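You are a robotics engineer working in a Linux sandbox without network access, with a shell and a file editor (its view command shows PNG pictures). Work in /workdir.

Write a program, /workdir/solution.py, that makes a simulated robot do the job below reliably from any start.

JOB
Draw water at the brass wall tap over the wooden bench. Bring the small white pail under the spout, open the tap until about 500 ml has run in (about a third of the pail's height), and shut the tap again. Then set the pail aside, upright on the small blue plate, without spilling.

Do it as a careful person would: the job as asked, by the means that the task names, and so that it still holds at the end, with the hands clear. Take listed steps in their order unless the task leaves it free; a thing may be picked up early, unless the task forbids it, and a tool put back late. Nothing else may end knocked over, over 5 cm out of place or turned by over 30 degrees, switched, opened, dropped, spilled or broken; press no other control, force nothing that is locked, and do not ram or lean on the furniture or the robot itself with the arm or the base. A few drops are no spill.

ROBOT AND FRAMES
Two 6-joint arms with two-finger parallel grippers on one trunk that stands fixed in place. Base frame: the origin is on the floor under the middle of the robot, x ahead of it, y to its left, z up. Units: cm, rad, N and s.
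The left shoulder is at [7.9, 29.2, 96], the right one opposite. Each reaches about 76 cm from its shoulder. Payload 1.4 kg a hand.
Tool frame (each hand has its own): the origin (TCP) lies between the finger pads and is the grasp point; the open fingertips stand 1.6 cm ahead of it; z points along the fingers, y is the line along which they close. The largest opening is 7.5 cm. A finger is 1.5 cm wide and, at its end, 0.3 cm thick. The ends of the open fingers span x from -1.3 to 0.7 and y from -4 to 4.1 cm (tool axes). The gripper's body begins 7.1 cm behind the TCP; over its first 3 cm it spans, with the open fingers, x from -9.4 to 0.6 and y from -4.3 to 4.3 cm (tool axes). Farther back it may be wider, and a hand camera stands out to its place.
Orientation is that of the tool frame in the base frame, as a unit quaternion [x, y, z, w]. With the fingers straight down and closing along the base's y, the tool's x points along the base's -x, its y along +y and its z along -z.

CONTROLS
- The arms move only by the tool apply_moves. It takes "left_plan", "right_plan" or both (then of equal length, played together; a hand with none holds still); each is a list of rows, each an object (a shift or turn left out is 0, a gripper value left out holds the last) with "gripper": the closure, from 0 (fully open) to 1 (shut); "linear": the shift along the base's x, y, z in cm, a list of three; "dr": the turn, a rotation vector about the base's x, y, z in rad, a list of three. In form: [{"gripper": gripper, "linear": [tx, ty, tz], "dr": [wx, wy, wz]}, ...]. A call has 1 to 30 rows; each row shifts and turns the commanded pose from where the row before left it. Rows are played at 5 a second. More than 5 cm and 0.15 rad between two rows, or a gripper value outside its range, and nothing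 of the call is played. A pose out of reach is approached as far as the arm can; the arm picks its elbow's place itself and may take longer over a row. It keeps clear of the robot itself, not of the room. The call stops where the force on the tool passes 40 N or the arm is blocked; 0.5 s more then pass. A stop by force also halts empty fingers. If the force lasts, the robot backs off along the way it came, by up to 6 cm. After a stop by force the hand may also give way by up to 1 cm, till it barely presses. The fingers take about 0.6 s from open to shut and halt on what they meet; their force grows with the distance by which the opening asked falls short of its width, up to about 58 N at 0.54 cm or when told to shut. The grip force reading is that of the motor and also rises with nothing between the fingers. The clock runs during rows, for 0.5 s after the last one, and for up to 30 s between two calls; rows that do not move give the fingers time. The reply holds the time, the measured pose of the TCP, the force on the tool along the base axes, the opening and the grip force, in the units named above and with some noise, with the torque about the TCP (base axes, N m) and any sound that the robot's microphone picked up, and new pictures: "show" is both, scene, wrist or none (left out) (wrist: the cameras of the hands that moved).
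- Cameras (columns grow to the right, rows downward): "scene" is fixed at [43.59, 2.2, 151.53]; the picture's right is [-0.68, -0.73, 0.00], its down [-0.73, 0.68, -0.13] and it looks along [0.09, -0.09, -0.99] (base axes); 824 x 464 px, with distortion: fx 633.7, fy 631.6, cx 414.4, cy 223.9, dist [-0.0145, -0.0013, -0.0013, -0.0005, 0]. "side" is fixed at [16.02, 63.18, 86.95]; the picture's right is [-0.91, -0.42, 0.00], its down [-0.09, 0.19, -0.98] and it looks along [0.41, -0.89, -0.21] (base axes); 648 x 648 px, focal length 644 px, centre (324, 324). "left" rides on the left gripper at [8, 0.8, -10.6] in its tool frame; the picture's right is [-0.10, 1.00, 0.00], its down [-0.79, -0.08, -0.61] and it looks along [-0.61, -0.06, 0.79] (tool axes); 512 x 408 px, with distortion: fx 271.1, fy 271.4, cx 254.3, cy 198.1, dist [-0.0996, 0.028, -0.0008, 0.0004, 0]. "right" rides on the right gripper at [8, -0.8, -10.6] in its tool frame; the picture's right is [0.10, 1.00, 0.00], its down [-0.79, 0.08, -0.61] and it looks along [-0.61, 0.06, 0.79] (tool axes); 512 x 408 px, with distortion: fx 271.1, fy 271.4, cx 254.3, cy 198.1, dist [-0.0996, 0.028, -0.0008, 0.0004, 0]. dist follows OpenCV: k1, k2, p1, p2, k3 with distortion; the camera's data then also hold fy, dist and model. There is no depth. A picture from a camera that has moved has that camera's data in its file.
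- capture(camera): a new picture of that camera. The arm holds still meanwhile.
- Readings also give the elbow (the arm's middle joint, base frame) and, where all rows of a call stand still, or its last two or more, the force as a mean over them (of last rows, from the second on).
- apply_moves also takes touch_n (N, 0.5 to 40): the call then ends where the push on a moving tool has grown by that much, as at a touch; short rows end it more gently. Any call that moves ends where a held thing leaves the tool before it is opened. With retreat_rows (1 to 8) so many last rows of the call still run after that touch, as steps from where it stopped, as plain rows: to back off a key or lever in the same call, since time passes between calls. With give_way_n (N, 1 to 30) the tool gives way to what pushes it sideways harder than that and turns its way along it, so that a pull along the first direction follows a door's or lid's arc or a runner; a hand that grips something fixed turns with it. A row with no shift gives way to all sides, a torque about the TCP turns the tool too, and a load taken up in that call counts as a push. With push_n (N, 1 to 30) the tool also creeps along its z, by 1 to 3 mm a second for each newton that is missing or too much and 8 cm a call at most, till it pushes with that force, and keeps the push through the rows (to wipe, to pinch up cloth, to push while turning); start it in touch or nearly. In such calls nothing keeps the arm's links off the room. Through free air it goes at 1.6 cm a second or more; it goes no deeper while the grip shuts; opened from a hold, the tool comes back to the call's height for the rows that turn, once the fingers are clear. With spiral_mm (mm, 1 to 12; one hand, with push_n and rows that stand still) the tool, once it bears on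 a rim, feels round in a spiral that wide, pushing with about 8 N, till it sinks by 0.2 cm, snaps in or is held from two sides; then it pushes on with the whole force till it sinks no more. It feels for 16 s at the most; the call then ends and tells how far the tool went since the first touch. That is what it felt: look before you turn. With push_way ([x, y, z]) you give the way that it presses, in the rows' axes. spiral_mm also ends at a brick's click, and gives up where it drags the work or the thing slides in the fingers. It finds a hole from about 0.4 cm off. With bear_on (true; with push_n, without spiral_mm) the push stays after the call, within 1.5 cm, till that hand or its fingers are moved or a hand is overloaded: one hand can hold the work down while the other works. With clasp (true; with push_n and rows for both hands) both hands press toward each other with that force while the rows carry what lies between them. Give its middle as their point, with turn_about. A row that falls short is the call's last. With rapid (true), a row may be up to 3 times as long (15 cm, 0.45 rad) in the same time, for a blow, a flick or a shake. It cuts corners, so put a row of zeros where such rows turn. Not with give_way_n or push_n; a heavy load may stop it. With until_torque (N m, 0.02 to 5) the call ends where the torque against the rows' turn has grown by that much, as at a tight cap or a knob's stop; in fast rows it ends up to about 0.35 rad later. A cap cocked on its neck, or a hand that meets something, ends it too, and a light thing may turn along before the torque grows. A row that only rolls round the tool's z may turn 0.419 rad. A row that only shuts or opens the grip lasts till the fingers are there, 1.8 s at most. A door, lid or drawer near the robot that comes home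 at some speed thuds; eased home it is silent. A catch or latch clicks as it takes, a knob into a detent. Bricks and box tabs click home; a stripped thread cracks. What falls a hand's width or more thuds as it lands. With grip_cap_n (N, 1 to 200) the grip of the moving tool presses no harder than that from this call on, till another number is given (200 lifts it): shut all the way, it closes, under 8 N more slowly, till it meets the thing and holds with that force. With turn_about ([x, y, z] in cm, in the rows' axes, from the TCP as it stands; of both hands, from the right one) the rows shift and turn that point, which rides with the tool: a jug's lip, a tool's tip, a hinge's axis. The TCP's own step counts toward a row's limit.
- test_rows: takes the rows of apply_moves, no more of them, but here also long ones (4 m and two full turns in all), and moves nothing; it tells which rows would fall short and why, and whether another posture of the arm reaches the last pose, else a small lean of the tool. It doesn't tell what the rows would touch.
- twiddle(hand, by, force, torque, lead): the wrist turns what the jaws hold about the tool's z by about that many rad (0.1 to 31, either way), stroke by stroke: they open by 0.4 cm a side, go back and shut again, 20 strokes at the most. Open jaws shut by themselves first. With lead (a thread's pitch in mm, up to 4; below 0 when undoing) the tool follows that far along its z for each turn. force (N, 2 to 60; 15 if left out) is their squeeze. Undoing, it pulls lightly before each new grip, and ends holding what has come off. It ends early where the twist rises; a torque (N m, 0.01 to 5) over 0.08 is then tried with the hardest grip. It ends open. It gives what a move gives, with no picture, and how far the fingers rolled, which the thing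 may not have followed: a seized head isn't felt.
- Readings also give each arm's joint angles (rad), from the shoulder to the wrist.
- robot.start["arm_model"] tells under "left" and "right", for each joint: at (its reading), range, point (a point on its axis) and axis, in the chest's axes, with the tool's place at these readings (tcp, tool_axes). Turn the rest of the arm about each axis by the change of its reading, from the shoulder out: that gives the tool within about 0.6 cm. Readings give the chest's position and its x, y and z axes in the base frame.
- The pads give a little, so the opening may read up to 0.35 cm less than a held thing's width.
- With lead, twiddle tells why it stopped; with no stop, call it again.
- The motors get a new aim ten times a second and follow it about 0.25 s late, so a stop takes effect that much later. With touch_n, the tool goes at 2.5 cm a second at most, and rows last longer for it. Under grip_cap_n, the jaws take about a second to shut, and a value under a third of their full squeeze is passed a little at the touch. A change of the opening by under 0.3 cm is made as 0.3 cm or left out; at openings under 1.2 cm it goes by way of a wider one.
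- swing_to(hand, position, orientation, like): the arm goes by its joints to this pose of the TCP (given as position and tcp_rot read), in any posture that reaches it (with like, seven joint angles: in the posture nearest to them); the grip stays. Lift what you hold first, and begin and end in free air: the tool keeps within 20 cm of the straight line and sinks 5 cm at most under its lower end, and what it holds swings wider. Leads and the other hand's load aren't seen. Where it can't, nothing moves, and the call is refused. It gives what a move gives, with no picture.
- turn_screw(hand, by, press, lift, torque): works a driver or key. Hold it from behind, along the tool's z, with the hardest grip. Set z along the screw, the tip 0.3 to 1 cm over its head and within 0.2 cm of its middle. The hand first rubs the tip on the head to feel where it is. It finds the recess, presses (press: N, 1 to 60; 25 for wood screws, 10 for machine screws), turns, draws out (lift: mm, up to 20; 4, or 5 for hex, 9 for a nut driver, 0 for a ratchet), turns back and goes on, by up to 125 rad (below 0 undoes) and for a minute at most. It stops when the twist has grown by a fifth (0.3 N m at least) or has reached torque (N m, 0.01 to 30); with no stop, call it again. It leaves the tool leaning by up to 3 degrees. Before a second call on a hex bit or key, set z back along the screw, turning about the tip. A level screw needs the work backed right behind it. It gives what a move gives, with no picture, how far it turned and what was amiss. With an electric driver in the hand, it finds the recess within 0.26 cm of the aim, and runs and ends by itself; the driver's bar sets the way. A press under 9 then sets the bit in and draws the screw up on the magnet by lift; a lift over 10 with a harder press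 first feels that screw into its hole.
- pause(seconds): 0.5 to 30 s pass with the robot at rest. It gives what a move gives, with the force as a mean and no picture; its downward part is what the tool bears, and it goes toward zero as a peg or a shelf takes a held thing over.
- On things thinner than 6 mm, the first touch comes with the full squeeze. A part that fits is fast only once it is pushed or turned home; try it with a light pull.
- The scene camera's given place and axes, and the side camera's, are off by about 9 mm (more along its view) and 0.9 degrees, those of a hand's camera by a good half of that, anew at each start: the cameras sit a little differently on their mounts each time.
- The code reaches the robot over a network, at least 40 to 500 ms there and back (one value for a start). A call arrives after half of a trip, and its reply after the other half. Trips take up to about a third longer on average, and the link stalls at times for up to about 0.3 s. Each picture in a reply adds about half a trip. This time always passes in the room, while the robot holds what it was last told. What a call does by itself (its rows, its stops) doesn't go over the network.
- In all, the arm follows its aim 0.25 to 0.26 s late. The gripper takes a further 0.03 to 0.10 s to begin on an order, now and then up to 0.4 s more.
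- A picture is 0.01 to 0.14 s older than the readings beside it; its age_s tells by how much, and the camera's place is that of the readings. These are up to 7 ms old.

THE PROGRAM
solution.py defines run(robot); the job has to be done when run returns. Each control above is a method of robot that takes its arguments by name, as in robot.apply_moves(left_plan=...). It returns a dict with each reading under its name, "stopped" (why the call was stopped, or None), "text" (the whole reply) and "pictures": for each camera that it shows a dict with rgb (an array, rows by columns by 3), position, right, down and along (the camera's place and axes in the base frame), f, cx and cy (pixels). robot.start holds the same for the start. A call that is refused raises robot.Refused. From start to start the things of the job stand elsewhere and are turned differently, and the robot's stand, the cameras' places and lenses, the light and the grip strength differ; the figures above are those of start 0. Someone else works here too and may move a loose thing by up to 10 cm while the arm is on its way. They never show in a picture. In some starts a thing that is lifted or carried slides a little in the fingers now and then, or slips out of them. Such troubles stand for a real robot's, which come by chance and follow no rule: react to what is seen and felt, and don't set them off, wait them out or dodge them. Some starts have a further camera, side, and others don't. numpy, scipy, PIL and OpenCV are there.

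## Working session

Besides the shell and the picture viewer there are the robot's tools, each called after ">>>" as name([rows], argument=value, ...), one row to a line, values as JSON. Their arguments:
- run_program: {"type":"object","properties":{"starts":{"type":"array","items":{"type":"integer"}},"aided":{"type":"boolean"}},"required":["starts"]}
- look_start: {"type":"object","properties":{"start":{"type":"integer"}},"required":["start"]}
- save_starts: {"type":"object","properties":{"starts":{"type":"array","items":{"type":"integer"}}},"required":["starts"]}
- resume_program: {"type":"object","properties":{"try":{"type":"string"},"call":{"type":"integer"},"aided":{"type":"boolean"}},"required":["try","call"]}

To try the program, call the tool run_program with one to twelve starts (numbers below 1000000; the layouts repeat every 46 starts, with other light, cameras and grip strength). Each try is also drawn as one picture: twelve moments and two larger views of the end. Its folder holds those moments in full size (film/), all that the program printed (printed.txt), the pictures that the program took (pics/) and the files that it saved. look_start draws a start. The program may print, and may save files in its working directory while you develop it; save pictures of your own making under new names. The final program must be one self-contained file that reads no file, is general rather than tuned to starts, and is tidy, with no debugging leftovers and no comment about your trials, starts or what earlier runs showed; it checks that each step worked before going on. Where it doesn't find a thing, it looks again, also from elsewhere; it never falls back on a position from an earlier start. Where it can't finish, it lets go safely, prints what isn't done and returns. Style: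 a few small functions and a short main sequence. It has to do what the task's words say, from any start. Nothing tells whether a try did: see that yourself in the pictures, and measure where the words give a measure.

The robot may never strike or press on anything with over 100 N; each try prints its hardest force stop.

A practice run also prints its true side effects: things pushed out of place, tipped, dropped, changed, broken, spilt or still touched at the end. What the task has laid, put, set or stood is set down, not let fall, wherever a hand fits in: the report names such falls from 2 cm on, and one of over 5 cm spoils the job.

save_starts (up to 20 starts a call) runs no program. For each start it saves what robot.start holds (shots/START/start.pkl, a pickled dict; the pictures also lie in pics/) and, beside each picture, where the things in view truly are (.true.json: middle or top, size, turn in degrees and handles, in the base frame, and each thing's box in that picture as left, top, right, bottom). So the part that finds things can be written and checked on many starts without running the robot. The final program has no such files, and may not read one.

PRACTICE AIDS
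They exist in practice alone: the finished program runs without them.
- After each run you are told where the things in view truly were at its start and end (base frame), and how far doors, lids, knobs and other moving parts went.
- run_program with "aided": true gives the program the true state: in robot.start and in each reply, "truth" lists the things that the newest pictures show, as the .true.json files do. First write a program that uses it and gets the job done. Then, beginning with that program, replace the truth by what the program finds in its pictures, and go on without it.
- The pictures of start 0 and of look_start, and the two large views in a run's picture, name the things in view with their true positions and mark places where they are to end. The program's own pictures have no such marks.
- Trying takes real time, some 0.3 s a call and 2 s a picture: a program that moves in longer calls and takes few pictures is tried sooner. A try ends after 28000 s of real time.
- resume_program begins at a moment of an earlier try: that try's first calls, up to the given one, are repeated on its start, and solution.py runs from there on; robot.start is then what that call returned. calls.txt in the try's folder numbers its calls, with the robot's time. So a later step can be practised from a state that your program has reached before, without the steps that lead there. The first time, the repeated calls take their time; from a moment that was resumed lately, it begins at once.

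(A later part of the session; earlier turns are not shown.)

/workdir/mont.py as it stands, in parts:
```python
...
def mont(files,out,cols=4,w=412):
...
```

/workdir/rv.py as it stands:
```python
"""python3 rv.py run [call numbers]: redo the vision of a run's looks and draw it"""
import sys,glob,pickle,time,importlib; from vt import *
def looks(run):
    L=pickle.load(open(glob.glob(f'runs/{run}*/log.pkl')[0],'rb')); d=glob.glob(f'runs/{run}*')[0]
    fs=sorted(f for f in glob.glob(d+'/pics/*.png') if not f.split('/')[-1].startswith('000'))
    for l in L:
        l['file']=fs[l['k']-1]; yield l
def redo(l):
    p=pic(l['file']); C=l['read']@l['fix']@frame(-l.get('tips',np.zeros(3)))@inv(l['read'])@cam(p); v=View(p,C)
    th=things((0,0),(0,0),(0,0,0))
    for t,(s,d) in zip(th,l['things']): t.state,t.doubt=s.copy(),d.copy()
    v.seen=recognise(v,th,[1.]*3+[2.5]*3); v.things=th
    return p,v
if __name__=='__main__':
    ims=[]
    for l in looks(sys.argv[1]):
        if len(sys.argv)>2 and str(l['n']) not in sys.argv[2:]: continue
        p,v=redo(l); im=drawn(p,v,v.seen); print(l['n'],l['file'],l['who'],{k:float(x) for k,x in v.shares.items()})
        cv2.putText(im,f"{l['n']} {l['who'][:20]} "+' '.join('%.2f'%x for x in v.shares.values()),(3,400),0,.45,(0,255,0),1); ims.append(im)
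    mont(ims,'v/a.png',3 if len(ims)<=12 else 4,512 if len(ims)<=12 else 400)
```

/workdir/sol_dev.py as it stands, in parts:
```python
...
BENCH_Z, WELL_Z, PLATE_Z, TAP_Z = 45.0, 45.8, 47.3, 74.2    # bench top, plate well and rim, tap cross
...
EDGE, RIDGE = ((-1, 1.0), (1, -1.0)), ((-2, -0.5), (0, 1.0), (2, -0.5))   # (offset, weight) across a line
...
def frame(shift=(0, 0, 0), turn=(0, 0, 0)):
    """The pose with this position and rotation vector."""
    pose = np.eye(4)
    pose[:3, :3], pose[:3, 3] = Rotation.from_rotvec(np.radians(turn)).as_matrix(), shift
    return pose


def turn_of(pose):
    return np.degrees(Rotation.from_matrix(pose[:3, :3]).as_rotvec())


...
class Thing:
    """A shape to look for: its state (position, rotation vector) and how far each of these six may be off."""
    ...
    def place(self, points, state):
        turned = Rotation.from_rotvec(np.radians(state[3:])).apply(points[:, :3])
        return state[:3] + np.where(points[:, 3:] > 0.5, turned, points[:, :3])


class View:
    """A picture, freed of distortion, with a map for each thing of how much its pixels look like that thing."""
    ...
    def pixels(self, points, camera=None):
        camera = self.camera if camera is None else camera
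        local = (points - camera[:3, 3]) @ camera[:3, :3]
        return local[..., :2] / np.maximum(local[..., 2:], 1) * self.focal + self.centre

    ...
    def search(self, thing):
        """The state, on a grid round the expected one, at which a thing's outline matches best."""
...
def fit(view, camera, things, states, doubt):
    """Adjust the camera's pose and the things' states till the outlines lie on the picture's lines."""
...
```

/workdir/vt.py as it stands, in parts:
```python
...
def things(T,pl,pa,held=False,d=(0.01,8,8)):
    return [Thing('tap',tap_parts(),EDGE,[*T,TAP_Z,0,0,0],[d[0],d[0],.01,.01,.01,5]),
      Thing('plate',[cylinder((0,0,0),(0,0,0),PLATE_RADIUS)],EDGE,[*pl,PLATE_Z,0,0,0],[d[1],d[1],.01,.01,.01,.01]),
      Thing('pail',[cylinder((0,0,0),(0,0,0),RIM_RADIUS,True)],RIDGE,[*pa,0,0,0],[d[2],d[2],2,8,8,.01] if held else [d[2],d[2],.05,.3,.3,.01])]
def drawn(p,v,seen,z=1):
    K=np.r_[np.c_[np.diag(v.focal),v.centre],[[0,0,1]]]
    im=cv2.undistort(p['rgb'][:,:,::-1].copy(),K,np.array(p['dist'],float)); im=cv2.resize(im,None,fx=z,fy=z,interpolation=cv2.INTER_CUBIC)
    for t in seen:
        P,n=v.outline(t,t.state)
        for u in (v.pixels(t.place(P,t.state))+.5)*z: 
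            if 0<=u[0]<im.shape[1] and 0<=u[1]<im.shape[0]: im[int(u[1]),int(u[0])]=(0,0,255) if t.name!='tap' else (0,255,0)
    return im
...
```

```bash
cd /workdir && cat ev.py; cat vt.py | head -50; python3 rv.py 030_start4 56 61 67 74 77 82 85 88 93
```

```text
"""errors of the pail against truth, with and without the bench"""
import sys; from rv import *; import vt,p1
from multiprocessing import Pool
def redo2(l,bench):
    p=pic(l['file']); C=l['read']@l['fix']@frame(-l.get('tips',np.zeros(3)))@inv(l['read'])@cam(p); v=View(p,C)
    th=things((0,0),(0,0),(0,0,0))
    for t,(s,d) in zip(th,l['things']): t.state,t.doubt=s.copy(),d.copy()
    B=Thing('bench',bench_parts(),EDGE,[*th[0].at,0,0,0],[.01]*6)
    v.seen=recognise(v,([B]+th if bench==1 else [th[0],B]+th[1:] if bench==2 else th),[1.]*3+[2.5]*3); v.things=th
    return p,v
def one(a):
    l,b=a
    p,v=redo2(l,b); tap,pl,pa=v.things; t=l['truth'].get('small berry pail')
    if pa not in v.seen or not t: return None
    off=l['off']; P=frame(pa.at,pa.state[3:]); s=np.sqrt(1-P[2,2]**2); mid=P[:3,3]-7*P[:3,2]+[0,0,.66*s]
    e=mid+off-t['centre']
    return l['side'][0],l['n'],tap in v.seen,e,np.degrees(np.arccos(P[2,2]))-t['tilt'],v.shares.get('bench'),t['tilt']
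if __name__=='__main__':
  for run in sys.argv[1:]:
    L=list(looks(run)); T=[l['truth']['tap head']['centre'] for l in L if 'tap head' in l['truth']][0]
    for l in L: l['off']=np.r_[np.array(T[:2])-L[-1]['post'][0][:2],0]
    L=[l for l in L[1:] if 'hold' in l['who'] or 'set_down' in l['who'] or l['who'].startswith(('fill','fetch'))][:22]
    R=[]
    for b in (0,1):
        with Pool(2) as P: R.append(P.map(one,[(l,b) for l in L]))
    print(run)
    for x,y in zip(*R):
        if x and y: print('  ',x[1],x[0],'tap' if x[2] else '   ',x[6],x[3].round(1),'%.1f'%x[4],'|',y[3].round(1),'%.1f'%y[4],y[5])
    for r in R: print('  rms',np.sqrt(np.mean([x[3]**2 for x in r if x],0)),'n',sum(x is not None for x in r))
import sys,time; from p1 import *; from geo import pic,load; from mont import mont
np.set_printoptions(precision=2,suppress=True,linewidth=170)
def cam(p):
    C=np.eye(4); C[:3,:3]=Rotation.from_matrix(np.array([p['right'],p['down'],p['along']]).T).as_matrix(); C[:3,3]=p['position']; return C
def things(T,pl,pa,held=False,d=(0.01,8,8)):
    return [Thing('tap',tap_parts(),EDGE,[*T,TAP_Z,0,0,0],[d[0],d[0],.01,.01,.01,5]),
      Thing('plate',[cylinder((0,0,0),(0,0,0),PLATE_RADIUS)],EDGE,[*pl,PLATE_Z,0,0,0],[d[1],d[1],.01,.01,.01,.01]),
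      Thing('pail',[cylinder((0,0,0),(0,0,0),RIM_RADIUS,True)],RIDGE,[*pa,0,0,0],[d[2],d[2],2,8,8,.01] if held else [d[2],d[2],.05,.3,.3,.01])]
def drawn(p,v,seen,z=1):
    K=np.r_[np.c_[np.diag(v.focal),v.centre],[[0,0,1]]]
    im=cv2.undistort(p['rgb'][:,:,::-1].copy(),K,np.array(p['dist'],float)); im=cv2.resize(im,None,fx=z,fy=z,interpolation=cv2.INTER_CUBIC)
    for t in seen:
        P,n=v.outline(t,t.state)
        for u in (v.pixels(t.place(P,t.state))+.5)*z: 
            if 0<=u[0]<im.shape[1] and 0<=u[1]<im.shape[0]: im[int(u[1]),int(u[0])]=(0,0,255) if t.name!='tap' else (0,255,0)
    return im
if __name__=='__main__':
    P='runs/008_start4/pics/'; ims=[]
    for f,pa,held,d in [('003_right',(48,-15,59),0,(20,40,40)),('006_right',(48,-15,59),0,(20,40,40)),('009_right',(58,-21,59),0,(.01,8,8)),('013_right',(58,-21,59),0,(.01,8,8)),('033_right',(48,-10,59),0,(.01,8,8)),('037_left',(48,-10,59),0,(.01,8,8)),('040_left',(48,-10,59),0,(.01,8,8)),('058_right',(54,4,63),1,(.01,8,3)),('069_right',(61,2,62),1,(.01,8,3)),('075_right',(61,2,62),1,(.01,8,3)),('097_right',(61,2,62),1,(.01,8,3)),('152_right',(60,7,61),1,(.01,8,3))]:
        p=pic(P+f); t0=time.time(); C=cam(p); v=View(p,C)
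        th=things((64,0) if d[0]>1 else (69.1,0),(48,0) if d[0]>1 else (58.5,7.9),pa,held,d)
        seen=recognise(v,th,[1.2]*3+[3]*3)
        print(f,v.shares,'%.1fs'%(time.time()-t0),'dp',v.camera[:3,3]-C[:3,3],'dr',turn_of(v.camera@inv(C)))
        for t in seen: print('     ',t.name,t.state)
        ims.append(drawn(p,v,seen))
    mont(ims,'v/a.png',3,512)
56 runs/030_start4/pics/072_right.png hold<take<fetch {'tap': 0.79, 'plate': 0.25, 'pail': 0.44}
61 runs/030_start4/pics/078_right.png hold<take<fetch {'tap': 0.9, 'plate': 0.27, 'pail': 0.41}
67 runs/030_start4/pics/085_right.png hold<carry<fill {'tap': 0.91, 'plate': 0.22, 'pail': 0.66}
74 runs/030_start4/pics/094_right.png hold<carry<fill {'tap': 0.88, 'plate': 0.18, 'pail': 0.71}
77 runs/030_start4/pics/098_right.png hold<carry<fill {'tap': 0.95, 'plate': 0.2, 'pail': 0.67}
82 runs/030_start4/pics/104_right.png hold<carry<fill {'tap': 0.93, 'plate': 0.36, 'pail': 0.68}
85 runs/030_start4/pics/107_right.png hold<carry<fill {'tap': 0.94, 'plate': 0.2, 'pail': 0.59}
88 runs/030_start4/pics/111_right.png hold<carry<fill {'tap': 0.88, 'plate': 0.46, 'pail': 0.6}
93 runs/030_start4/pics/117_right.png hold<carry<fill {'tap': 0.93, 'plate': 0.4, 'pail': 0.63}
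```

View /workdir/v/a.png

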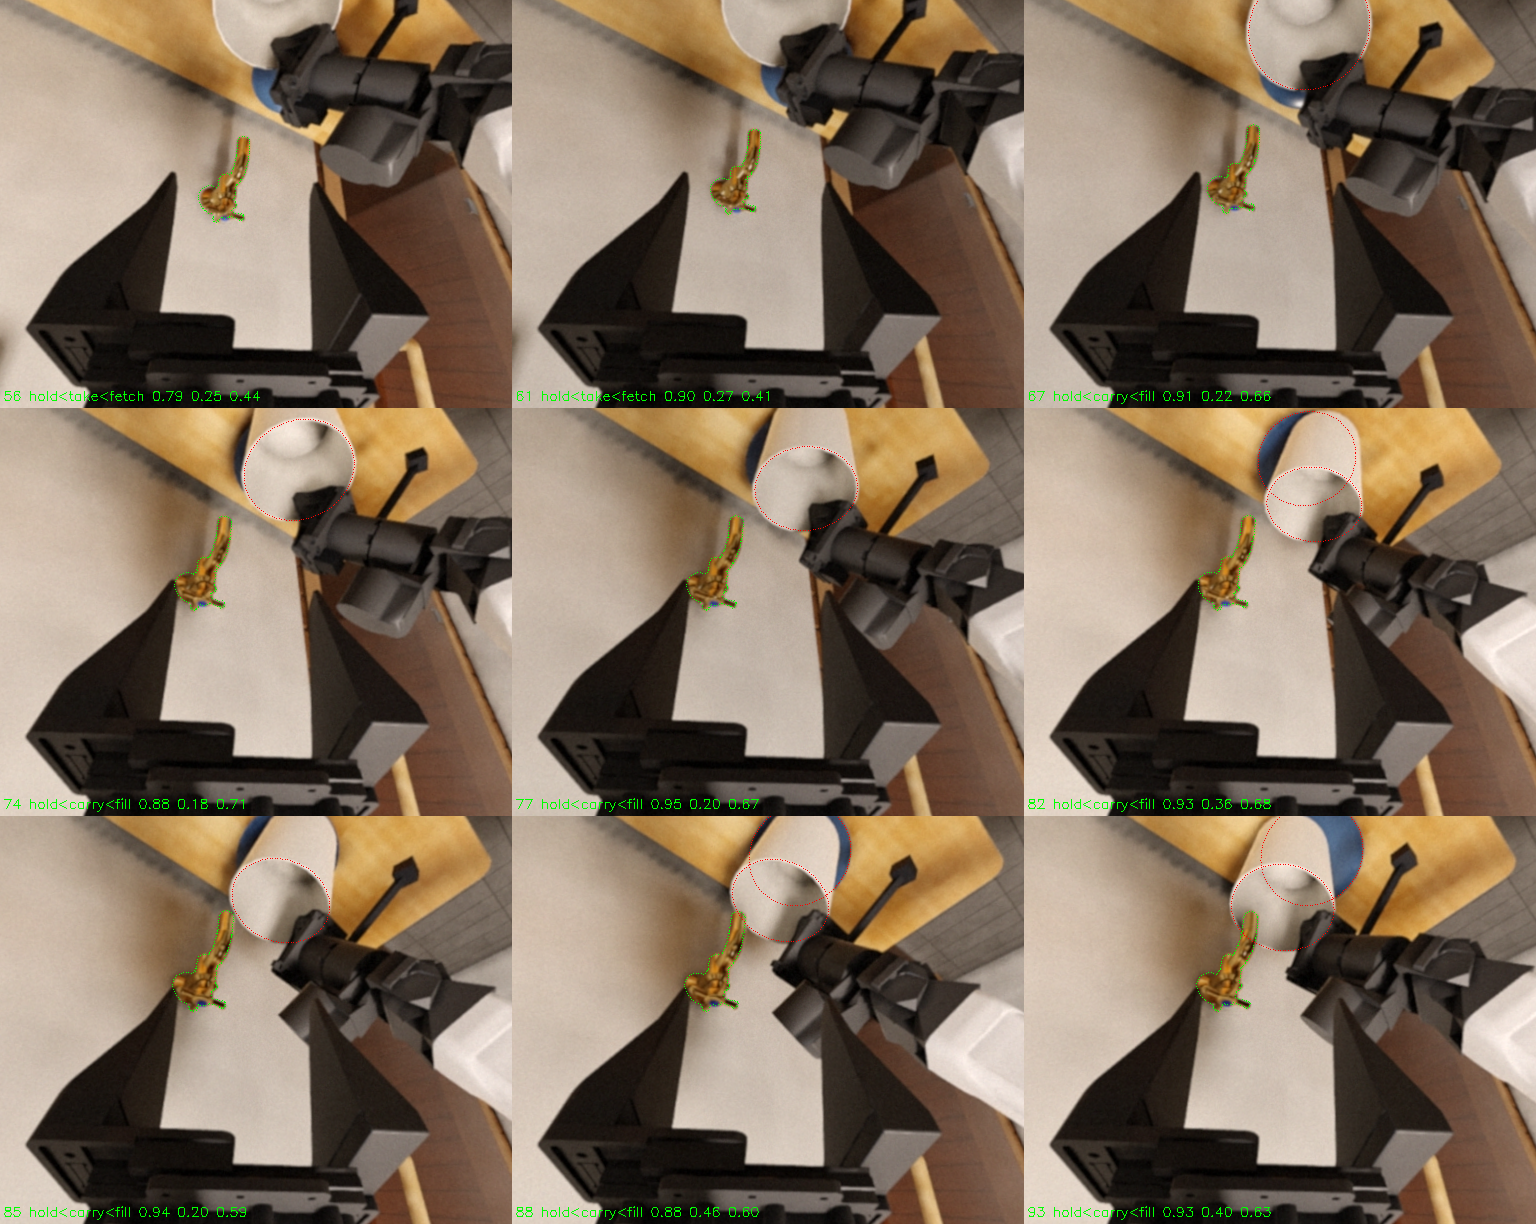

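```bash
cd /workdir && cat > cal.py <<'EOF'
"""mean outward residuals of each thing with all positions pinned to the truth"""
import sys; from rv import *; import vt,p1
from multiprocessing import Pool
def one(l):
    t=l['truth'].get('small berry pail')
    if not t or 'tap head' not in l['truth']: return None
    p=pic(l['file']); C=l['camera'].copy(); C[:3,3]+=l['off']; v=View(p,C)
    tap,pl,pa=things(l['T'][:2],l['P'][:2],(0,0,0),d=(.01,.01,.01))
    post=l['post'][2]; P=frame(post[:3],post[3:]); ax=P[:3,2].copy(); s=np.hypot(*ax[:2])
    ax=np.r_[ax[:2]/max(s,1e-6)*np.sin(np.radians(t['tilt'])),np.cos(np.radians(t['tilt']))]
    rim=np.array(t['centre'])+7*ax-[0,0,.66*np.sin(np.radians(t['tilt']))]
    rv_=np.degrees(np.cross([0,0,1],ax)); 
    pa.state=np.r_[rim,rv_[:2],0]; pa.doubt=np.array([.02,.02,.01,.3,.3,.01]) if t['tilt'] else np.full(6,.01); tap.doubt[5]=.01
    th=[tap,pa]+([pl] if 'side plate' in l['truth'] else [])
    st,sh=fit(v,C,th,np.r_[np.zeros((1,6)),[x.state for x in th]],[2]*3+[4]*3)
    cam_=C@frame(st[0,:3],st[0,3:]); out=[]
    for x,s_,(pts,n,px) in zip(th,st[1:],v.traces):
        g=-((v.pixels(x.place(pts,s_),cam_)-px)*n).sum(1); out.append((len(g),np.median(g) if len(g) else 0))
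    if out[0][0]<60 or out[1][0]<50: return None
    fix=inv(l['read'])@cam_@inv(inv(l['read'])@cam(p)); T=l['read']@fix
    return l['n'],l['side'][0],t['tilt'],norm(tap.at-cam_[:3,3]),norm(rim-cam_[:3,3]),out,T[:3,3]-l['read'][:3,3],turn_of(T@inv(l['read'])),l['read'][:3,3]
if __name__=='__main__':
  for run in sys.argv[1:]:
    L=list(looks(run)); T=[l['truth']['tap head']['centre'] for l in L if 'tap head' in l['truth']][0]; P=T
    for l in L:
        P=l['truth'].get('side plate',{}).get('centre',P); l['T']=T; l['P']=P; l['off']=np.r_[np.array(T[:2])-L[-1]['post'][0][:2],0]
    with Pool(2) as Q: R=[r for r in Q.map(one,L[:40]) if r]
    print(run)
    for n,s,tilt,dt,dp,out,dx,dr,at in R: print('  %3d %s tilt %2d dist %.0f %.0f'%(n,s,tilt,dt,dp),' '.join('%3d:%+.2f'%o for o in out).ljust(30),dx.round(1),dr.round(1),at.round(0))
EOF
time python3 cal.py 030_start4 030_start2 017_start2 016_start3
```

```text
030_start4
    3 r tilt  0 dist 56 51 101:-0.20  65:-0.06  83:+0.22  [-1.6  1.5  1.5] [-0.4 -1.6 -6. ] [ 32. -18.  85.]
    7 r tilt  0 dist 37 18  62:-0.51  79:+0.17   0:+0.00  [-0.9  0.7  0.1] [ 2.2 -1.8 -3.5] [ 58. -27.  66.]
    9 r tilt  0 dist 40 18  80:+0.00 119:+0.24   0:+0.00  [-0.8  0.8 -0. ] [ 1.9 -1.6 -4.1] [ 56. -28.  62.]
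   16 l tilt  3 dist 35 47 139:+0.10  73:-0.16   0:+0.00  [-0.8 -0.9  1.4] [-1.9 -6.   0.4] [51. -1. 88.]
   19 l tilt  1 dist 35 45 149:+0.00  86:-0.54   0:+0.00  [-0.9 -0.2  1.2] [-2.1 -5.1 -0.3] [51. -1. 88.]
   23 l tilt  1 dist 37 43 153:+0.22  52:-0.28  31:+0.24  [-0.4 -0.7  1.1] [-2.2 -4.8  0.1] [47.  0. 86.]
   27 l tilt  1 dist 37 41 148:+0.18  95:-0.19  29:+0.02  [ 0.3 -0.1  1.5] [-2.9 -3.4 -1.3] [47.  0. 86.]
   32 l tilt  1 dist 41 41  83:+0.23  94:-0.02  59:+0.00  [0.3 0.1 1.4] [-3.1 -3.8 -2.1] [44.  4. 86.]
   35 l tilt  1 dist 41 38  98:+0.23  61:-0.01  59:+0.01  [-0.4 -0.2  1.5] [-3.  -4.5 -1.1] [44.  4. 86.]
   38 l tilt  1 dist 47 38  70:+0.00  77:-0.00 132:+0.34  [-0.1  0.4  1.6] [-3.8 -3.8 -1.6] [34.  6. 78.]
   58 r tilt  3 dist 48 42 123:-0.17  92:-0.01  42:+0.17  [-1.6 -0.7  1. ] [-0.1 -1.1 -3.5] [ 45. -17.  89.]
   63 r tilt  2 dist 47 42 130:-0.02  84:-0.01  39:+0.19  [-1.9 -0.4  1. ] [-0.3 -1.2 -3.9] [ 46. -17.  90.]
   67 r tilt  3 dist 44 37 120:+0.10  68:+0.00  23:-0.00  [-2.1 -0.5  1. ] [ 0.5 -2.1 -3.1] [46. -9. 88.]
   70 r tilt  2 dist 44 39 118:+0.20  99:-0.01   0:+0.00  [-2.7  0.5  0.9] [-0.7 -2.9 -4.6] [46. -9. 88.]
   74 r tilt  3 dist 42 39 119:+0.27  89:-0.03  22:-0.02  [-3.1 -0.8  0.4] [ 1.3 -3.9 -3.1] [49. -7. 88.]
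   77 r tilt  9 dist 40 40 114:+0.17  78:-0.28  23:-0.18  [-1.3 -0.4  0.5] [ 0.6 -2.  -2.2] [49. -7. 88.]
   82 r tilt 12 dist 40 42 113:+0.14  74:-0.37  43:-0.02  [-1.7 -1.2  0.1] [ 1.7 -3.1 -1.3] [49. -7. 88.]
   85 r tilt 17 dist 38 41  91:-0.14  66:-0.08  20:+0.18  [-2.  -1.9 -0.3] [ 2.8 -4.   0.8] [51. -6. 88.]
   93 r tilt  7 dist 38 40 116:-0.19  67:+0.06  39:-0.00  [-2.2 -0.8  0.3] [ 1.4 -3.  -1.9] [52. -6. 88.]
  101 r tilt  5 dist 39 41 134:-0.04  65:-0.10  55:+0.20  [-3.  -0.1  0.5] [ 0.7 -3.4 -3.9] [51. -6. 88.]
  107 r tilt  6 dist 40 44 134:+0.07  71:+0.15  24:-0.00  [-3.1 -0.6  0.8] [ 1.2 -3.4 -2.2] [54. -7. 91.]
  112 r tilt  7 dist 40 42 134:+0.18  52:+0.17  45:+0.19  [-3.   0.2  0.9] [ 0.3 -2.8 -4.1] [54. -7. 91.]
030_start2
    3 r tilt  0 dist 45 42 116:-0.25 107:+0.19 110:+0.22  [-0.3  0.1  0.7] [ 1.4 -2.3 -0.3] [ 32. -18.  85.]
    7 r tilt  0 dist 38 21  61:-0.00  99:+0.03  16:+0.09  [ 0.2 -0.4  0.8] [ 0.9 -2.8  0.9] [ 47. -28.  66.]
   15 l tilt  3 dist 38 46 148:+0.23  72:-0.64   0:+0.00  [-3.4  0.2  1. ] [-2.3 -5.6 -2.6] [41. -2. 88.]
   17 l tilt  3 dist 38 45 152:+0.22  84:-0.21   0:+0.00  [-3.2  0.1  1.2] [-2.3 -5.1 -2.3] [41. -2. 88.]
   20 l tilt  3 dist 37 43 128:+0.10  85:-0.36   0:+0.00  [-3.2  1.8  0.4] [-4.8 -6.3 -5.2] [41. -2. 88.]
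   23 l tilt  3 dist 37 41 141:+0.27  67:-0.21   0:+0.00  [-3.   1.7  0.8] [-4.9 -5.4 -4.7] [41. -2. 88.]
   27 l tilt  4 dist 38 40  99:-0.28  97:-0.17  14:+0.49  [-1.1  1.2  1.2] [-4.4 -2.8 -5.6] [39.  2. 86.]
   30 l tilt  3 dist 41 37 165:-0.01  70:-0.50  47:-0.16  [-2.7  0.3  0.4] [-3.9 -4.4 -2. ] [31. -0. 78.]
   39 l tilt  0 dist 27 21 156:+0.15 109:-0.01   0:+0.00  [-1.9  0.4  1.1] [-2.6 -4.  -3.2] [43. -6. 66.]
017_start2
    3 r tilt  0 dist 45 42 113:-0.22 109:+0.22 110:+0.22  [-0.2  0.2  0.8] [ 1.4 -2.2 -0.3] [ 32. -18.  85.]
    7 r tilt  0 dist 37 21  61:+0.01  97:+0.02  15:+0.23  [ 0.2 -0.4  0.8] [ 0.9 -2.9  0.8] [ 47. -27.  66.]
   15 l tilt  4 dist 35 40 161:+0.38  64:-0.10   0:+0.00  [-2.9 -0.1  0.4] [-2.7 -4.8 -1.6] [36. -7. 81.]
   18 l tilt  2 dist 34 38 139:+0.40  68:-0.35   0:+0.00  [-3.7  0.3 -0.1] [-3.9 -6.4 -2.4] [38. -7. 80.]
   23 l tilt  1 dist 43 38 158:-0.00  80:-0.38  45:-0.00  [-2.6  0.1  0.5] [-3.8 -4.  -1.9] [29. -0. 81.]
   26 l tilt  2 dist 42 37 141:+0.03  79:-0.23  44:-0.22  [-2.7  0.8  0.4] [-4.6 -4.  -3.2] [30. -1. 78.]
   34 l tilt  0 dist 27 21 176:+0.02  98:-0.02   0:+0.00  [-1.8  0.5  1.1] [-2.7 -3.9 -3.5] [42. -7. 66.]
   36 l tilt  0 dist 30 18 152:+0.17 122:+0.15   0:+0.00  [-1.6  0.5  0.9] [-2.7 -4.1 -2.6] [40. -7. 61.]
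   54 r tilt 17 dist 38 40 115:+0.36  79:-0.39  31:+0.01  [-0.9 -0.9 -0. ] [ 2.3 -4.6  2.3] [ 39. -10.  88.]
   57 r tilt 16 dist 38 40 124:+0.15  84:-0.18  23:-0.20  [-1.2 -0.5 -0.1] [ 2.4 -4.8  1.5] [ 40. -10.  88.]
   64 r tilt  2 dist 38 41 144:-0.02  76:+0.20  83:+0.20  [-0.8  0.   1.1] [ 1.2 -2.7 -0.4] [ 41. -13.  88.]
   68 r tilt  2 dist 37 41 142:+0.23  71:+0.21  91:+0.40  [-1.6  0.   1.2] [ 1.2 -3.3 -0.8] [ 42. -12.  87.]
   71 r tilt 15 dist 36 40 150:-0.01  73:-0.18  91:+0.21  [-1.  -0.3  0.9] [ 1.6 -3.4  0.5] [ 43. -12.  87.]
   89 r tilt 12 dist 38 43 137:-0.03  72:-0.00  84:+0.20  [-1.1 -0.   0.8] [ 1.5 -3.3  0.6] [ 40. -12.  88.]
   95 r tilt 16 dist 37 42 144:-0.02  77:-0.02  75:+0.18  [-1.4 -0.3  0.8] [ 1.7 -4.1  1. ] [ 43. -12.  88.]
  113 r tilt 15 dist 38 43 134:+0.04  79:-0.17  74:+0.19  [-1.2 -0.2  0.7] [ 1.7 -3.6  0.8] [ 41. -11.  88.]
  116 r tilt 13 dist 35 38 107:-0.17  53:+0.00  77:+0.20  [-0.2 -0.1  0.4] [ 1.8 -2.8  0.7] [ 38. -10.  79.]
  119 r tilt  6 dist 36 39 113:-0.35  62:-0.02  88:+0.43  [-0.9  0.1  0.4] [ 1.7 -3.3  0.3] [ 38. -12.  79.]
  126 r tilt  0 dist 45 49 122:-0.34  73:+0.31  80:+0.33  [-0.9  0.3  0.9] [ 1.3 -2.5 -0.5] [ 33. -19.  84.]
  130 l tilt  0 dist 27 23 126:-0.04 135:+0.11   0:+0.00  [-2.   0.5  1.4] [-1.  -4.3 -2.1] [52.  6. 66.]
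  132 l tilt  0 dist 25 19  70:-0.13 122:+0.13   0:+0.00  [-1.9  0.6  1.4] [-0.6 -4.3 -3. ] [53.  3. 61.]
  140 r tilt  2 dist 36 38 134:-0.20  71:+0.36  96:+0.04  [-0.5  0.2  0.8] [ 1.3 -2.3 -0.6] [ 39. -12.  80.]
  143 r tilt  2 dist 36 38 124:-0.26  73:+0.03  89:+0.70  [-1.5 -0.4  0.3] [ 2.  -4.3 -0.2] [ 39. -12.  80.]
  150 r tilt  6 dist 37 38 106:-0.06  78:+0.22  80:+0.02  [-0.   0.3  0.7] [ 1.4 -1.6 -0.2] [ 38. -10.  84.]
  153 r tilt  0 dist 35 38  89:-0.10  85:+0.28  70:+0.18  [-0.4 -0.   0.2] [ 1.8 -3.   1. ] [ 38. -10.  79.]
  161 r tilt  0 dist 45 49 126:-0.21  76:+0.05  61:+0.45  [-1.1  0.   0.7] [ 1.3 -3.3 -0.1] [ 33. -19.  83.]
  165 l tilt  0 dist 28 22 102:-0.03 137:+0.09   0:+0.00  [-2.1  0.5  1.4] [-1.  -4.5 -1.6] [52.  7. 66.]
  167 l tilt  0 dist 29 19  62:-0.02 123:+0.16   5:+0.23  [-2.   0.7  1.4] [-1.  -4.5 -2.5] [51.  6. 61.]
  181 r tilt 14 dist 36 37  95:-0.19  71:+0.17  71:+0.04  [0.1 0.2 0.6] [ 1.4 -1.8  0.5] [ 38. -11.  83.]
  187 r tilt 16 dist 37 38  96:-0.19  74:+0.02  68:+0.17  [ 0.1 -0.   0.4] [ 1.6 -2.2  1.2] [ 37. -11.  83.]
016_start3
    3 r tilt  0 dist 56 41  97:-0.23 101:+0.15 105:+0.23  [-0.7  0.3 -0.8] [-0.7 -2.6  1.1] [ 32. -18.  85.]
    7 r tilt  0 dist 45 21  70:-0.11 141:+0.14  17:+0.03  [-0.1  0.4 -0.3] [-1.6 -1.4  1.1] [ 47. -24.  67.]
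    9 r tilt  0 dist 45 15  77:-0.19 103:+0.09  56:+0.09  [ 0.1  0.6 -0.6] [-0.3 -1.2  0.7] [ 47. -22.  62.]
   25 l tilt  1 dist 46 38 137:+0.15  69:-0.07  34:+0.00  [-0.5  0.6  0.6] [-2.1 -0.8 -3.2] [35.  0. 83.]
   28 l tilt  1 dist 44 37 136:-0.10  64:-0.32  41:-0.13  [-1.2 -0.1  0.3] [-1.5 -1.8 -2.6] [36. -1. 78.]
   36 l tilt  0 dist 31 19 134:-0.15 102:-0.06   0:+0.00  [-0.8 -0.3  0.6] [-0.4 -2.2 -2. ] [49. -5. 65.]
   38 l tilt  0 dist 32 18 126:-0.04 110:-0.02   0:+0.00  [-0.5 -0.1  0.6] [-0.2 -2.  -1.6] [48. -5. 62.]
   45 r tilt  3 dist 55 37  90:-0.34  65:+0.01 111:+0.19  [-0.6  0.3 -0.8] [-0.6 -2.6  0.8] [ 32. -19.  81.]
   49 r tilt  0 dist 53 35  98:-0.25  89:+0.20  98:+0.22  [-0.4  0.1 -0.8] [-0.5 -2.6  1.1] [ 34. -18.  81.]
   52 r tilt  2 dist 53 36 100:-0.29  92:+0.40 100:-0.02  [-0.5  0.6 -0.5] [-1.1 -2.4  0.6] [ 34. -18.  81.]
   62 r tilt 17 dist 37 40 119:-0.20  85:-0.39   0:+0.00  [-0.9  0.1 -0.1] [-2.  -2.9  2.3] [50. -5. 88.]
   66 r tilt 18 dist 38 39 106:-0.08  87:-0.03  10:-0.67  [-0.8 -1.6 -1. ] [ 1.6 -3.8  4.4] [49. -5. 88.]
   72 r tilt  3 dist 38 41 114:-0.10  76:-0.01  10:-0.45  [-2.  -1.4 -0.5] [ 0.7 -4.8  3.1] [51. -7. 88.]
   75 r tilt  3 dist 37 41 116:-0.33  72:+0.28   0:+0.00  [-1.5 -0.5  0.3] [-1.7 -3.   2.9] [52. -6. 88.]
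   78 r tilt 15 dist 37 40 128:-0.01  71:-0.19   5:-0.31  [-1.9 -0.6 -0.3] [-0.3 -4.4  2.4] [52. -6. 88.]
   97 r tilt 11 dist 39 43 129:+0.13  72:-0.18  19:-0.17  [-1.9  0.1 -0.2] [-0.9 -4.   1.6] [49. -6. 88.]
  102 r tilt 17 dist 37 41 148:-0.07  75:-0.03   0:+0.00  [-1.7  0.4 -0.1] [-1.3 -3.3  1.2] [52. -6. 88.]
  121 r tilt 14 dist 39 43 135:-0.00  67:-0.01  15:+0.15  [-1.1  1.1  0.2] [-2.1 -2.2  0.5] [50. -6. 89.]
  125 r tilt  8 dist 36 38 123:-0.05  72:+0.15  50:+0.00  [-0.9  1.  -0.1] [-2.4 -2.3 -0.4] [47. -5. 80.]
  128 r tilt  3 dist 36 38 119:-0.10  67:+0.17  58:-0.18  [-1.   0.7 -0.2] [-1.6 -2.5  0.6] [47. -5. 78.]
  135 r tilt  0 dist 54 55 106:-0.23  55:-0.40 106:+0.01  [-1.7  1.8 -0.4] [-2.4 -2.9 -0.6] [ 33. -16.  83.]
  139 l tilt  0 dist 26 22  86:+0.27 101:+0.07   0:+0.00  [-0.6  0.1  1. ] [ 0.5 -1.5 -1.2] [61. 11. 66.]
  141 l tilt  0 dist 26 18  92:-0.00 110:+0.22   0:+0.00  [-0.6  0.2  0.9] [ 0.5 -2.2 -1.5] [61.  9. 62.]
  159 r tilt  0 dist 54 56 107:-0.21  56:-0.43 109:+0.01  [-1.6  1.9 -0.3] [-2.4 -2.8 -0.5] [ 32. -16.  83.]
  163 l tilt  0 dist 24 21  93:+0.16 105:+0.06   0:+0.00  [-0.6  0.1  1. ] [ 0.5 -1.4 -1.1] [63. 10. 66.]
  165 l tilt  0 dist 25 19  93:+0.17 118:+0.18   0:+0.00  [-0.7  0.4  1.2] [ 1.4 -1.3 -1.7] [62.  8. 62.]
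  172 r tilt  0 dist 36 38 137:-0.22  73:+0.39  54:-0.21  [-1.   0.5 -0.3] [-1.5 -2.8  0.1] [48. -7. 78.]
  175 r tilt  0 dist 35 38 141:-0.19  73:+0.20  47:-0.15  [-1.2  0.9 -0.2] [-2.2 -2.8 -0.6] [49. -6. 78.]
  183 r tilt  0 dist 54 56 109:-0.24  62:-0.34 106:+0.03  [-1.6  1.7 -0.4] [-2.2 -2.9 -0.4] [ 33. -16.  83.]
  187 l tilt  0 dist 24 22 100:+0.49  94:+0.08   0:+0.00  [-0.7  0.2  1.1] [ 0.8 -1.4 -1.2] [63. 10. 67.]
  189 l tilt  0 dist 24 18  95:+0.19 117:+0.22   0:+0.00  [-0.7  0.3  1.1] [ 1.2 -1.5 -1.5] [62.  8. 62.]
real	0m16.002s
user	0m27.034s
sys	0m0.585s
```

```bash
cd /workdir && cat > ev2.py <<'EOF'
"""errors of the held pail against truth, for several ways of anchoring the camera"""
import sys; from rv import *; import vt,p1
from multiprocessing import Pool
def strips():
    return [np.array([(x+dx,y,BENCH_Z-TAP_Z-dz,0) for dx in (0,.1) for y in (y0,y0+35) for dz in (0,2)]) for x in (-32.6,2.3) for y0 in (-40,-5)]
def recog(view, things, doubt):
    camera, seen, states = view.camera, [], np.zeros((1, 6)); view.shares = {}
    for thing in things:
        trial, share = fit(view, camera, seen + [thing], np.r_[states, [thing.state if thing.name=='bench' else view.search(thing)]], doubt)
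        view.shares[thing.name] = round(share, 2)
        if share > {'bench':0.02,'plate':0.3}.get(thing.name,0.45): seen, states = seen + [thing], trial
        view.camera = camera @ frame(states[0, :3], states[0, 3:])
    for thing, state in zip(seen, states[1:]): thing.state = state
    return seen
def redo2(l,mode):
    p=pic(l['file']); fix=l['fix'].copy(); doubt=[1.]*3+[2.5]*3
    if 'S' in mode: fix[:3,:3]=l['sfix'][:3,:3]; doubt=[1.]*3+[float(mode.split('S')[1][:3])]*3
    C=l['read']@fix@frame(-l.get('tips',np.zeros(3)))@inv(l['read'])@cam(p); v=View(p,C)
    th=things((0,0),(0,0),(0,0,0))
    for t,(s,d) in zip(th,l['things']): t.state,t.doubt=s.copy(),d.copy()
    B=Thing('bench',strips(),EDGE,[*th[0].at,0,0,0],[.01]*6)
    rgb=cv2.GaussianBlur(cv2.undistort(p['rgb'].astype(np.float32),np.r_[np.c_[np.diag(v.focal),v.centre],[[0,0,1]]],np.array(p['dist'],float)),(0,0),.7)+20
    v.cues['bench']=-v.cues['water']-v.light; v.cues['bench']=np.clip(v.cues['bench']*2+v.light*.7,-1,1.3)
    v.seen=recog(v,([th[0],B]+th[1:] if 'B' in mode else th),doubt); v.things=th
    return p,v
def one(a):
    l,b=a
    p,v=redo2(l,b); tap,pl,pa=v.things; t=l['truth'].get('small berry pail')
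    if pa not in v.seen or not t or tap not in v.seen: return None
    off=l['off']; P=frame(pa.at,pa.state[3:]); s=np.sqrt(1-P[2,2]**2); mid=P[:3,3]-7*P[:3,2]+[0,0,.66*s]
    return np.r_[mid+off-t['centre'],np.degrees(np.arccos(P[2,2]))-t['tilt']]
def data(run):
    L=list(looks(run)); T=[l['truth']['tap head']['centre'] for l in L if 'tap head' in l['truth']][0]
    l=L[0]; sfix=inv(l['read'])@l['camera']@inv(inv(l['read'])@cam(pic(l['file'])))
    for l in L: l['off']=np.r_[np.array(T[:2])-L[-1]['post'][0][:2],0]; l['sfix']=sfix
    return [l for l in L[1:] if l['side']=='right' and ('hold' in l['who'] or 'set_down' in l['who'] or l['who'].startswith(('fill','fetch')))][:16]
if __name__=='__main__':
  modes=sys.argv[1].split(',')
  for run in sys.argv[2:]:
    L=data(run); R=[]
    for b in modes:
        with Pool(2) as P: R.append(P.map(one,[(l,b) for l in L]))
    print(run)
    for l,xs in zip(L,zip(*R)):
        if any(x is not None for x in xs): print('  %3d t%2d'%(l['n'],l['truth']['small berry pail']['tilt']),' | '.join(' '*19 if x is None else '%4.1f %4.1f %4.1f %4.1f'%tuple(x) for x in xs))
    print('  rms    ',' | '.join('%4.1f %4.1f %4.1f %4.1f'%tuple(np.sqrt(np.mean([x**2 for x in r if x is not None],0))) for r in R))
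EOF
time python3 ev2.py A,S0.2,B,BS0.5 030_start4 017_start2 016_start3
```

```text
030_start4
   58 t 3  0.2  0.1 -0.5  0.2 |  0.4 -0.2 -0.6 -0.1 |  0.6  1.1 -0.6 -1.0 |  0.6  1.0 -0.8 -1.0
   63 t 2  0.1  0.2 -0.8 -0.5 |  0.0 -0.4 -0.3 -1.9 |  0.4  0.8 -0.6  0.1 |  0.4  0.9 -0.8 -0.6
   67 t 3  0.5  0.5 -0.7 -2.3 |  0.2 -0.3 -0.1 -1.1 | -0.1  0.4  0.0 -1.1 |  0.4  0.6 -0.5 -0.4
   70 t 2  0.6  0.6 -0.7 -0.4 |  0.1 -0.3 -0.2 -0.7 | -0.1  0.3 -0.0 -0.1 |  0.5  0.6 -0.5 -0.5
   74 t 3  0.8  1.0 -0.9 -2.5 |  0.1 -0.1 -0.4 -0.9 |  0.0  0.4 -0.2 -0.3 |  0.5  0.7 -0.6 -0.6
   77 t 9  0.8  0.9 -0.8 -3.0 |  0.1 -0.0 -0.4 -1.1 |  0.1  0.4 -0.3 -0.8 |  0.5  0.7 -0.7 -0.4
   82 t12  1.0  0.8 -0.9 -2.9 |  0.2  0.2 -0.5 -1.1 |  0.2  0.4 -0.4 -1.2 |  0.6  0.7 -0.8 -0.3
   85 t17  0.9  0.8 -0.5 -2.9 |  0.1  0.2 -0.3 -1.8 |  0.2  0.5 -0.2 -1.5 |  0.5  0.6 -0.5 -1.6
   88 t18  0.5  0.5 -0.3 -3.3 |  0.1 -0.1  0.2 -3.4 |  0.3  0.3 -0.1 -3.1 |  0.1  0.3  0.3 -2.6
   93 t 7  0.5  0.2  0.2 -3.7 |  0.1 -0.1  0.4 -2.6 |  0.2  0.1  0.4 -2.8 | -0.1 -0.1  0.6 -2.3
  101 t 5  0.2  0.1  0.2 -1.6 | -0.0 -0.1  0.2 -1.6 |  0.1  0.1  0.3 -1.2 | -0.1 -0.0  0.3 -1.3
  107 t 6  0.3  0.3  0.0 -1.9 | -0.4 -0.3  0.5 -2.1 |  0.1  0.2  0.2 -1.6 | -0.3 -0.1  0.4 -1.3
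  112 t 7 -0.1 -0.2  0.6  0.0 | -0.2 -0.2  0.7  0.1 | -0.2 -0.3  0.6 -1.5 | -0.2 -0.2  0.7 -0.6
  rms      0.6  0.6  0.6  2.3 |  0.2  0.2  0.4  1.7 |  0.3  0.5  0.4  1.5 |  0.4  0.6  0.6  1.2
017_start2
   54 t17  0.7  1.0 -0.4 -0.4 |  0.5  0.6 -0.5 -0.3 |  0.4  0.7 -0.2  0.4 |  0.3  0.7 -0.2  0.2
   57 t16  0.9  0.7 -0.6 -1.5 |  0.5  0.5 -0.3 -0.6 |  0.4  0.5 -0.2 -0.3 |  0.4  0.5 -0.2 -0.3
   64 t 2  0.1  0.2  0.1 -0.6 | -0.1  0.1  0.1 -0.6 | -0.1  0.1  0.2 -0.6 | -0.0  0.1  0.1 -0.8
   68 t 2  0.2  0.1  0.1 -1.3 | -0.1 -0.1  0.3 -1.6 |  0.1  0.0  0.2 -1.7 | -0.1 -0.1  0.3 -1.7
   71 t15 -0.0 -0.0  0.6  1.4 | -0.2 -0.0  0.7  0.4 |  0.0  0.1  0.5  1.1 | -0.1  0.0  0.6  0.6
   89 t12  0.1 -0.1  0.6  1.7 | -0.2 -0.2  0.8  0.9 | -0.2 -0.2  0.8  1.2 | -0.2 -0.2  0.8  1.0
   95 t16  0.0  0.1  0.6  1.4 | -0.2 -0.1  0.7  0.8 | -0.2 -0.0  0.7  1.1 | -0.2 -0.0  0.7  0.9
  113 t15  0.1  0.2  0.5  2.0 | -0.0  0.1  0.5  1.7 |  0.0  0.1  0.5  1.8 | -0.0  0.1  0.5  1.7
  119 t 6  0.3  0.1  0.3  0.9 |  0.0  0.0  0.4  0.3 |  0.1  0.1  0.3  0.4 |  0.2  0.2  0.2  0.2
  140 t 2 -0.0 -0.2  0.3 -1.2 | -0.2 -0.2  0.4 -0.1 | -0.1 -0.2  0.3 -0.6 |  0.0 -0.1  0.3 -0.4
  143 t 2  0.4  0.1  0.1 -1.4 |  0.0  0.0  0.3 -0.8 | -0.0 -0.1  0.2 -1.4 |  0.2  0.1  0.2 -0.8
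  153 t 0 -0.1 -0.4  0.5  2.6 | -0.2 -0.3  0.5  2.3 | -0.3 -0.3  0.5  2.5 | -0.2 -0.2  0.4  2.3
  175 t16  0.5  0.5 -0.3 -1.5 |  0.3  0.5 -0.3 -0.5 | -0.2 -0.2  0.3 -1.0 | -0.1 -0.0  0.2 -0.7
  181 t14  0.1 -0.1  0.2 -1.3 |  0.2  0.1  0.1 -0.3 |  0.1  0.1  0.1 -0.1 |  0.1  0.1  0.1 -0.0
  rms      0.4  0.4  0.4  1.5 |  0.3  0.3  0.5  1.0 |  0.2  0.3  0.4  1.2 |  0.2  0.3  0.4  1.0
016_start3
   45 t 3 -0.2  0.7  0.5  0.7 |  0.0  0.8  0.5  0.9 |  0.2  0.4  0.5  0.6 |  0.0  0.5  0.6  1.0
   49 t 0 -0.9  0.1  0.8  1.9 | -0.8  0.2  1.1  2.3 | -0.4 -0.3  0.8  1.8 | -0.5 -0.0  1.1  2.4
   52 t 2 -1.2 -0.2  0.9  0.2 | -0.9  0.2  1.1 -0.7 | -0.3 -0.3  0.7 -1.5 | -0.5  0.0  1.0 -0.9
   62 t17  0.9  0.8 -0.8 -2.6 |  0.7  0.8 -0.5 -1.6 |  0.5  0.5 -0.6 -2.1 |  0.6  0.6 -0.6 -2.1
   66 t18  1.0  0.8 -0.7 -3.0 |  0.8  0.9 -0.5 -2.0 |  0.6  0.6 -0.5 -1.7 |  0.5  0.6 -0.4 -1.8
   72 t 3  0.5  0.4 -0.2 -2.5 |  0.3  0.4 -0.1 -1.1 |  0.1  0.2 -0.0 -1.5 |  0.3  0.3 -0.1 -1.6
   75 t 3  0.4  0.3  0.0 -2.7 |  0.3  0.3  0.1 -1.6 |  0.1  0.2  0.2 -1.9 |  0.3  0.2  0.1 -1.8
   78 t15  0.3  0.3  0.3  1.4 |  0.1  0.2  0.4  0.7 |  0.0  0.2  0.4  1.0 |  0.2  0.2  0.3  1.2
   97 t11  0.4  0.3  0.1  1.3 |  0.4  0.4  0.1  1.1 |  0.4  0.2  0.1  1.4 |  0.4  0.2  0.1  1.4
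  102 t17  0.1 -0.0  0.7  1.5 |  0.0  0.0  0.7  0.9 | -0.1 -0.1  0.7  1.1 |  0.1 -0.1  0.6  1.4
  121 t14 -0.1 -0.4  1.1  2.7 |  0.2 -0.2  0.9  2.2 | -0.2 -0.5  1.1  2.4 | -0.0 -0.4  1.0  2.6
  128 t 3 -0.2 -0.1  0.5  0.7 |  0.1  0.1  0.4  0.4 |  0.0 -0.1  0.4  0.6 | -0.1 -0.2  0.4  0.6
  152 t 8 -1.2 -0.4 -1.4 -1.1 | -1.1 -0.2 -1.5 -0.9 | -1.1 -0.5 -1.6 -0.4 | -1.1 -0.5 -1.6 -0.4
  175 t 0  0.1  0.1  0.3  0.6 |  0.1  0.2  0.3  0.2 | -0.0 -0.1  0.3  1.3 | -0.1 -0.1  0.3  1.3
  201 t 3  0.0  0.1  0.3  0.3 | -1.0 -0.3 -0.8  4.1 | -0.1 -0.0  0.3 -0.3 | -0.1 -0.1  0.3 -0.2
  222 t10  0.1  0.0  0.4 -0.8 | -0.0  0.1  0.4 -1.5 | -0.1 -0.1  0.4 -1.2 | -0.1 -0.0  0.4 -1.3
  rms      0.6  0.4  0.7  1.8 |  0.6  0.4  0.7  1.7 |  0.4  0.3  0.7  1.4 |  0.4  0.3  0.7  1.5
real	2m2.288s
user	3m44.063s
sys	0m6.220s
```

```bash
cd /workdir && cat > t.py <<'EOF'
from rv import *
ims=[]
for l in looks('030_start2'):
    if l['n'] not in (15,30,39): continue
    p=pic(l['file']); C=l['read']@l['fix']@frame(-l.get('tips',np.zeros(3)))@inv(l['read'])@cam(p); v=View(p,C)
    th=things((0,0),(0,0),(0,0,0))
    for t,(s,d) in zip(th,l['things']): t.state,t.doubt=s.copy(),d.copy(); print(t.name,s,d)
    ims.append(drawn(p,v,th))
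    p,v=redo(l); ims.append(drawn(p,v,v.seen)); print(v.shares, l['truth'])
mont(ims,'v/a.png',2,640)
EOF
python3 t.py | cut -c1-250
```

```text
tap [59.57 -5.59 74.2   0.    0.    0.08] [0.01 0.01 0.01 0.01 0.01 1.  ]
plate [43.08  3.97 47.3  -0.   -0.    0.  ] [9.   9.   0.01 0.01 0.01 0.01]
pail [ 46.26 -19.76  60.82  -0.1    0.5   23.56] [2.   2.   1.5  6.   6.   0.01]
{'tap': np.float64(0.94), 'plate': np.float64(0.0), 'pail': np.float64(0.72)} {'small berry pail': {'name': 'small berry pail', 'centre': [46.7, -19.5, 53.8], 'size': [14.0, 14.0, 14.0], 'yaw': 31.0, 'tilt': 3, 'foot_top_z': [46.4, 61.2]}, 'side plat
tap [59.57 -5.59 74.2  -0.    0.   -0.14] [0.01 0.01 0.01 0.01 0.01 1.  ]
plate [43.43  4.04 47.3  -0.   -0.   -0.  ] [9.   9.   0.01 0.01 0.01 0.01]
pail [ 36.84 -13.42  58.58  -0.09  -1.53  49.89] [2.   2.   1.5  6.   6.   0.01]
{'tap': np.float64(0.93), 'plate': np.float64(0.46), 'pail': np.float64(0.67)} {'small berry pail': {'name': 'small berry pail', 'centre': [36.2, -12.1, 52.3], 'size': [14.0, 14.0, 14.0], 'yaw': 57.0, 'tilt': 3, 'foot_top_z': [44.9, 59.6]}, 'side pla
tap [59.57 -5.59 74.2  -0.    0.   -0.33] [0.01 0.01 0.01 0.01 0.01 1.  ]
plate [43.28  4.01 47.3   0.   -0.   -0.  ] [9.   9.   0.01 0.01 0.01 0.01]
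pail [ 37.72 -13.72  58.23   0.     0.     0.  ] [9.   9.   1.   5.   5.   0.01]
{'tap': np.float64(0.64), 'plate': np.float64(0.0), 'pail': np.float64(0.4)} {'small berry pail': {'name': 'small berry pail', 'centre': [36.2, -12.0, 52.0], 'size': [14.0, 14.0, 14.0], 'yaw': 57.0, 'tilt': 0, 'foot_top_z': [45.0, 59.0]}, 'side plate
```

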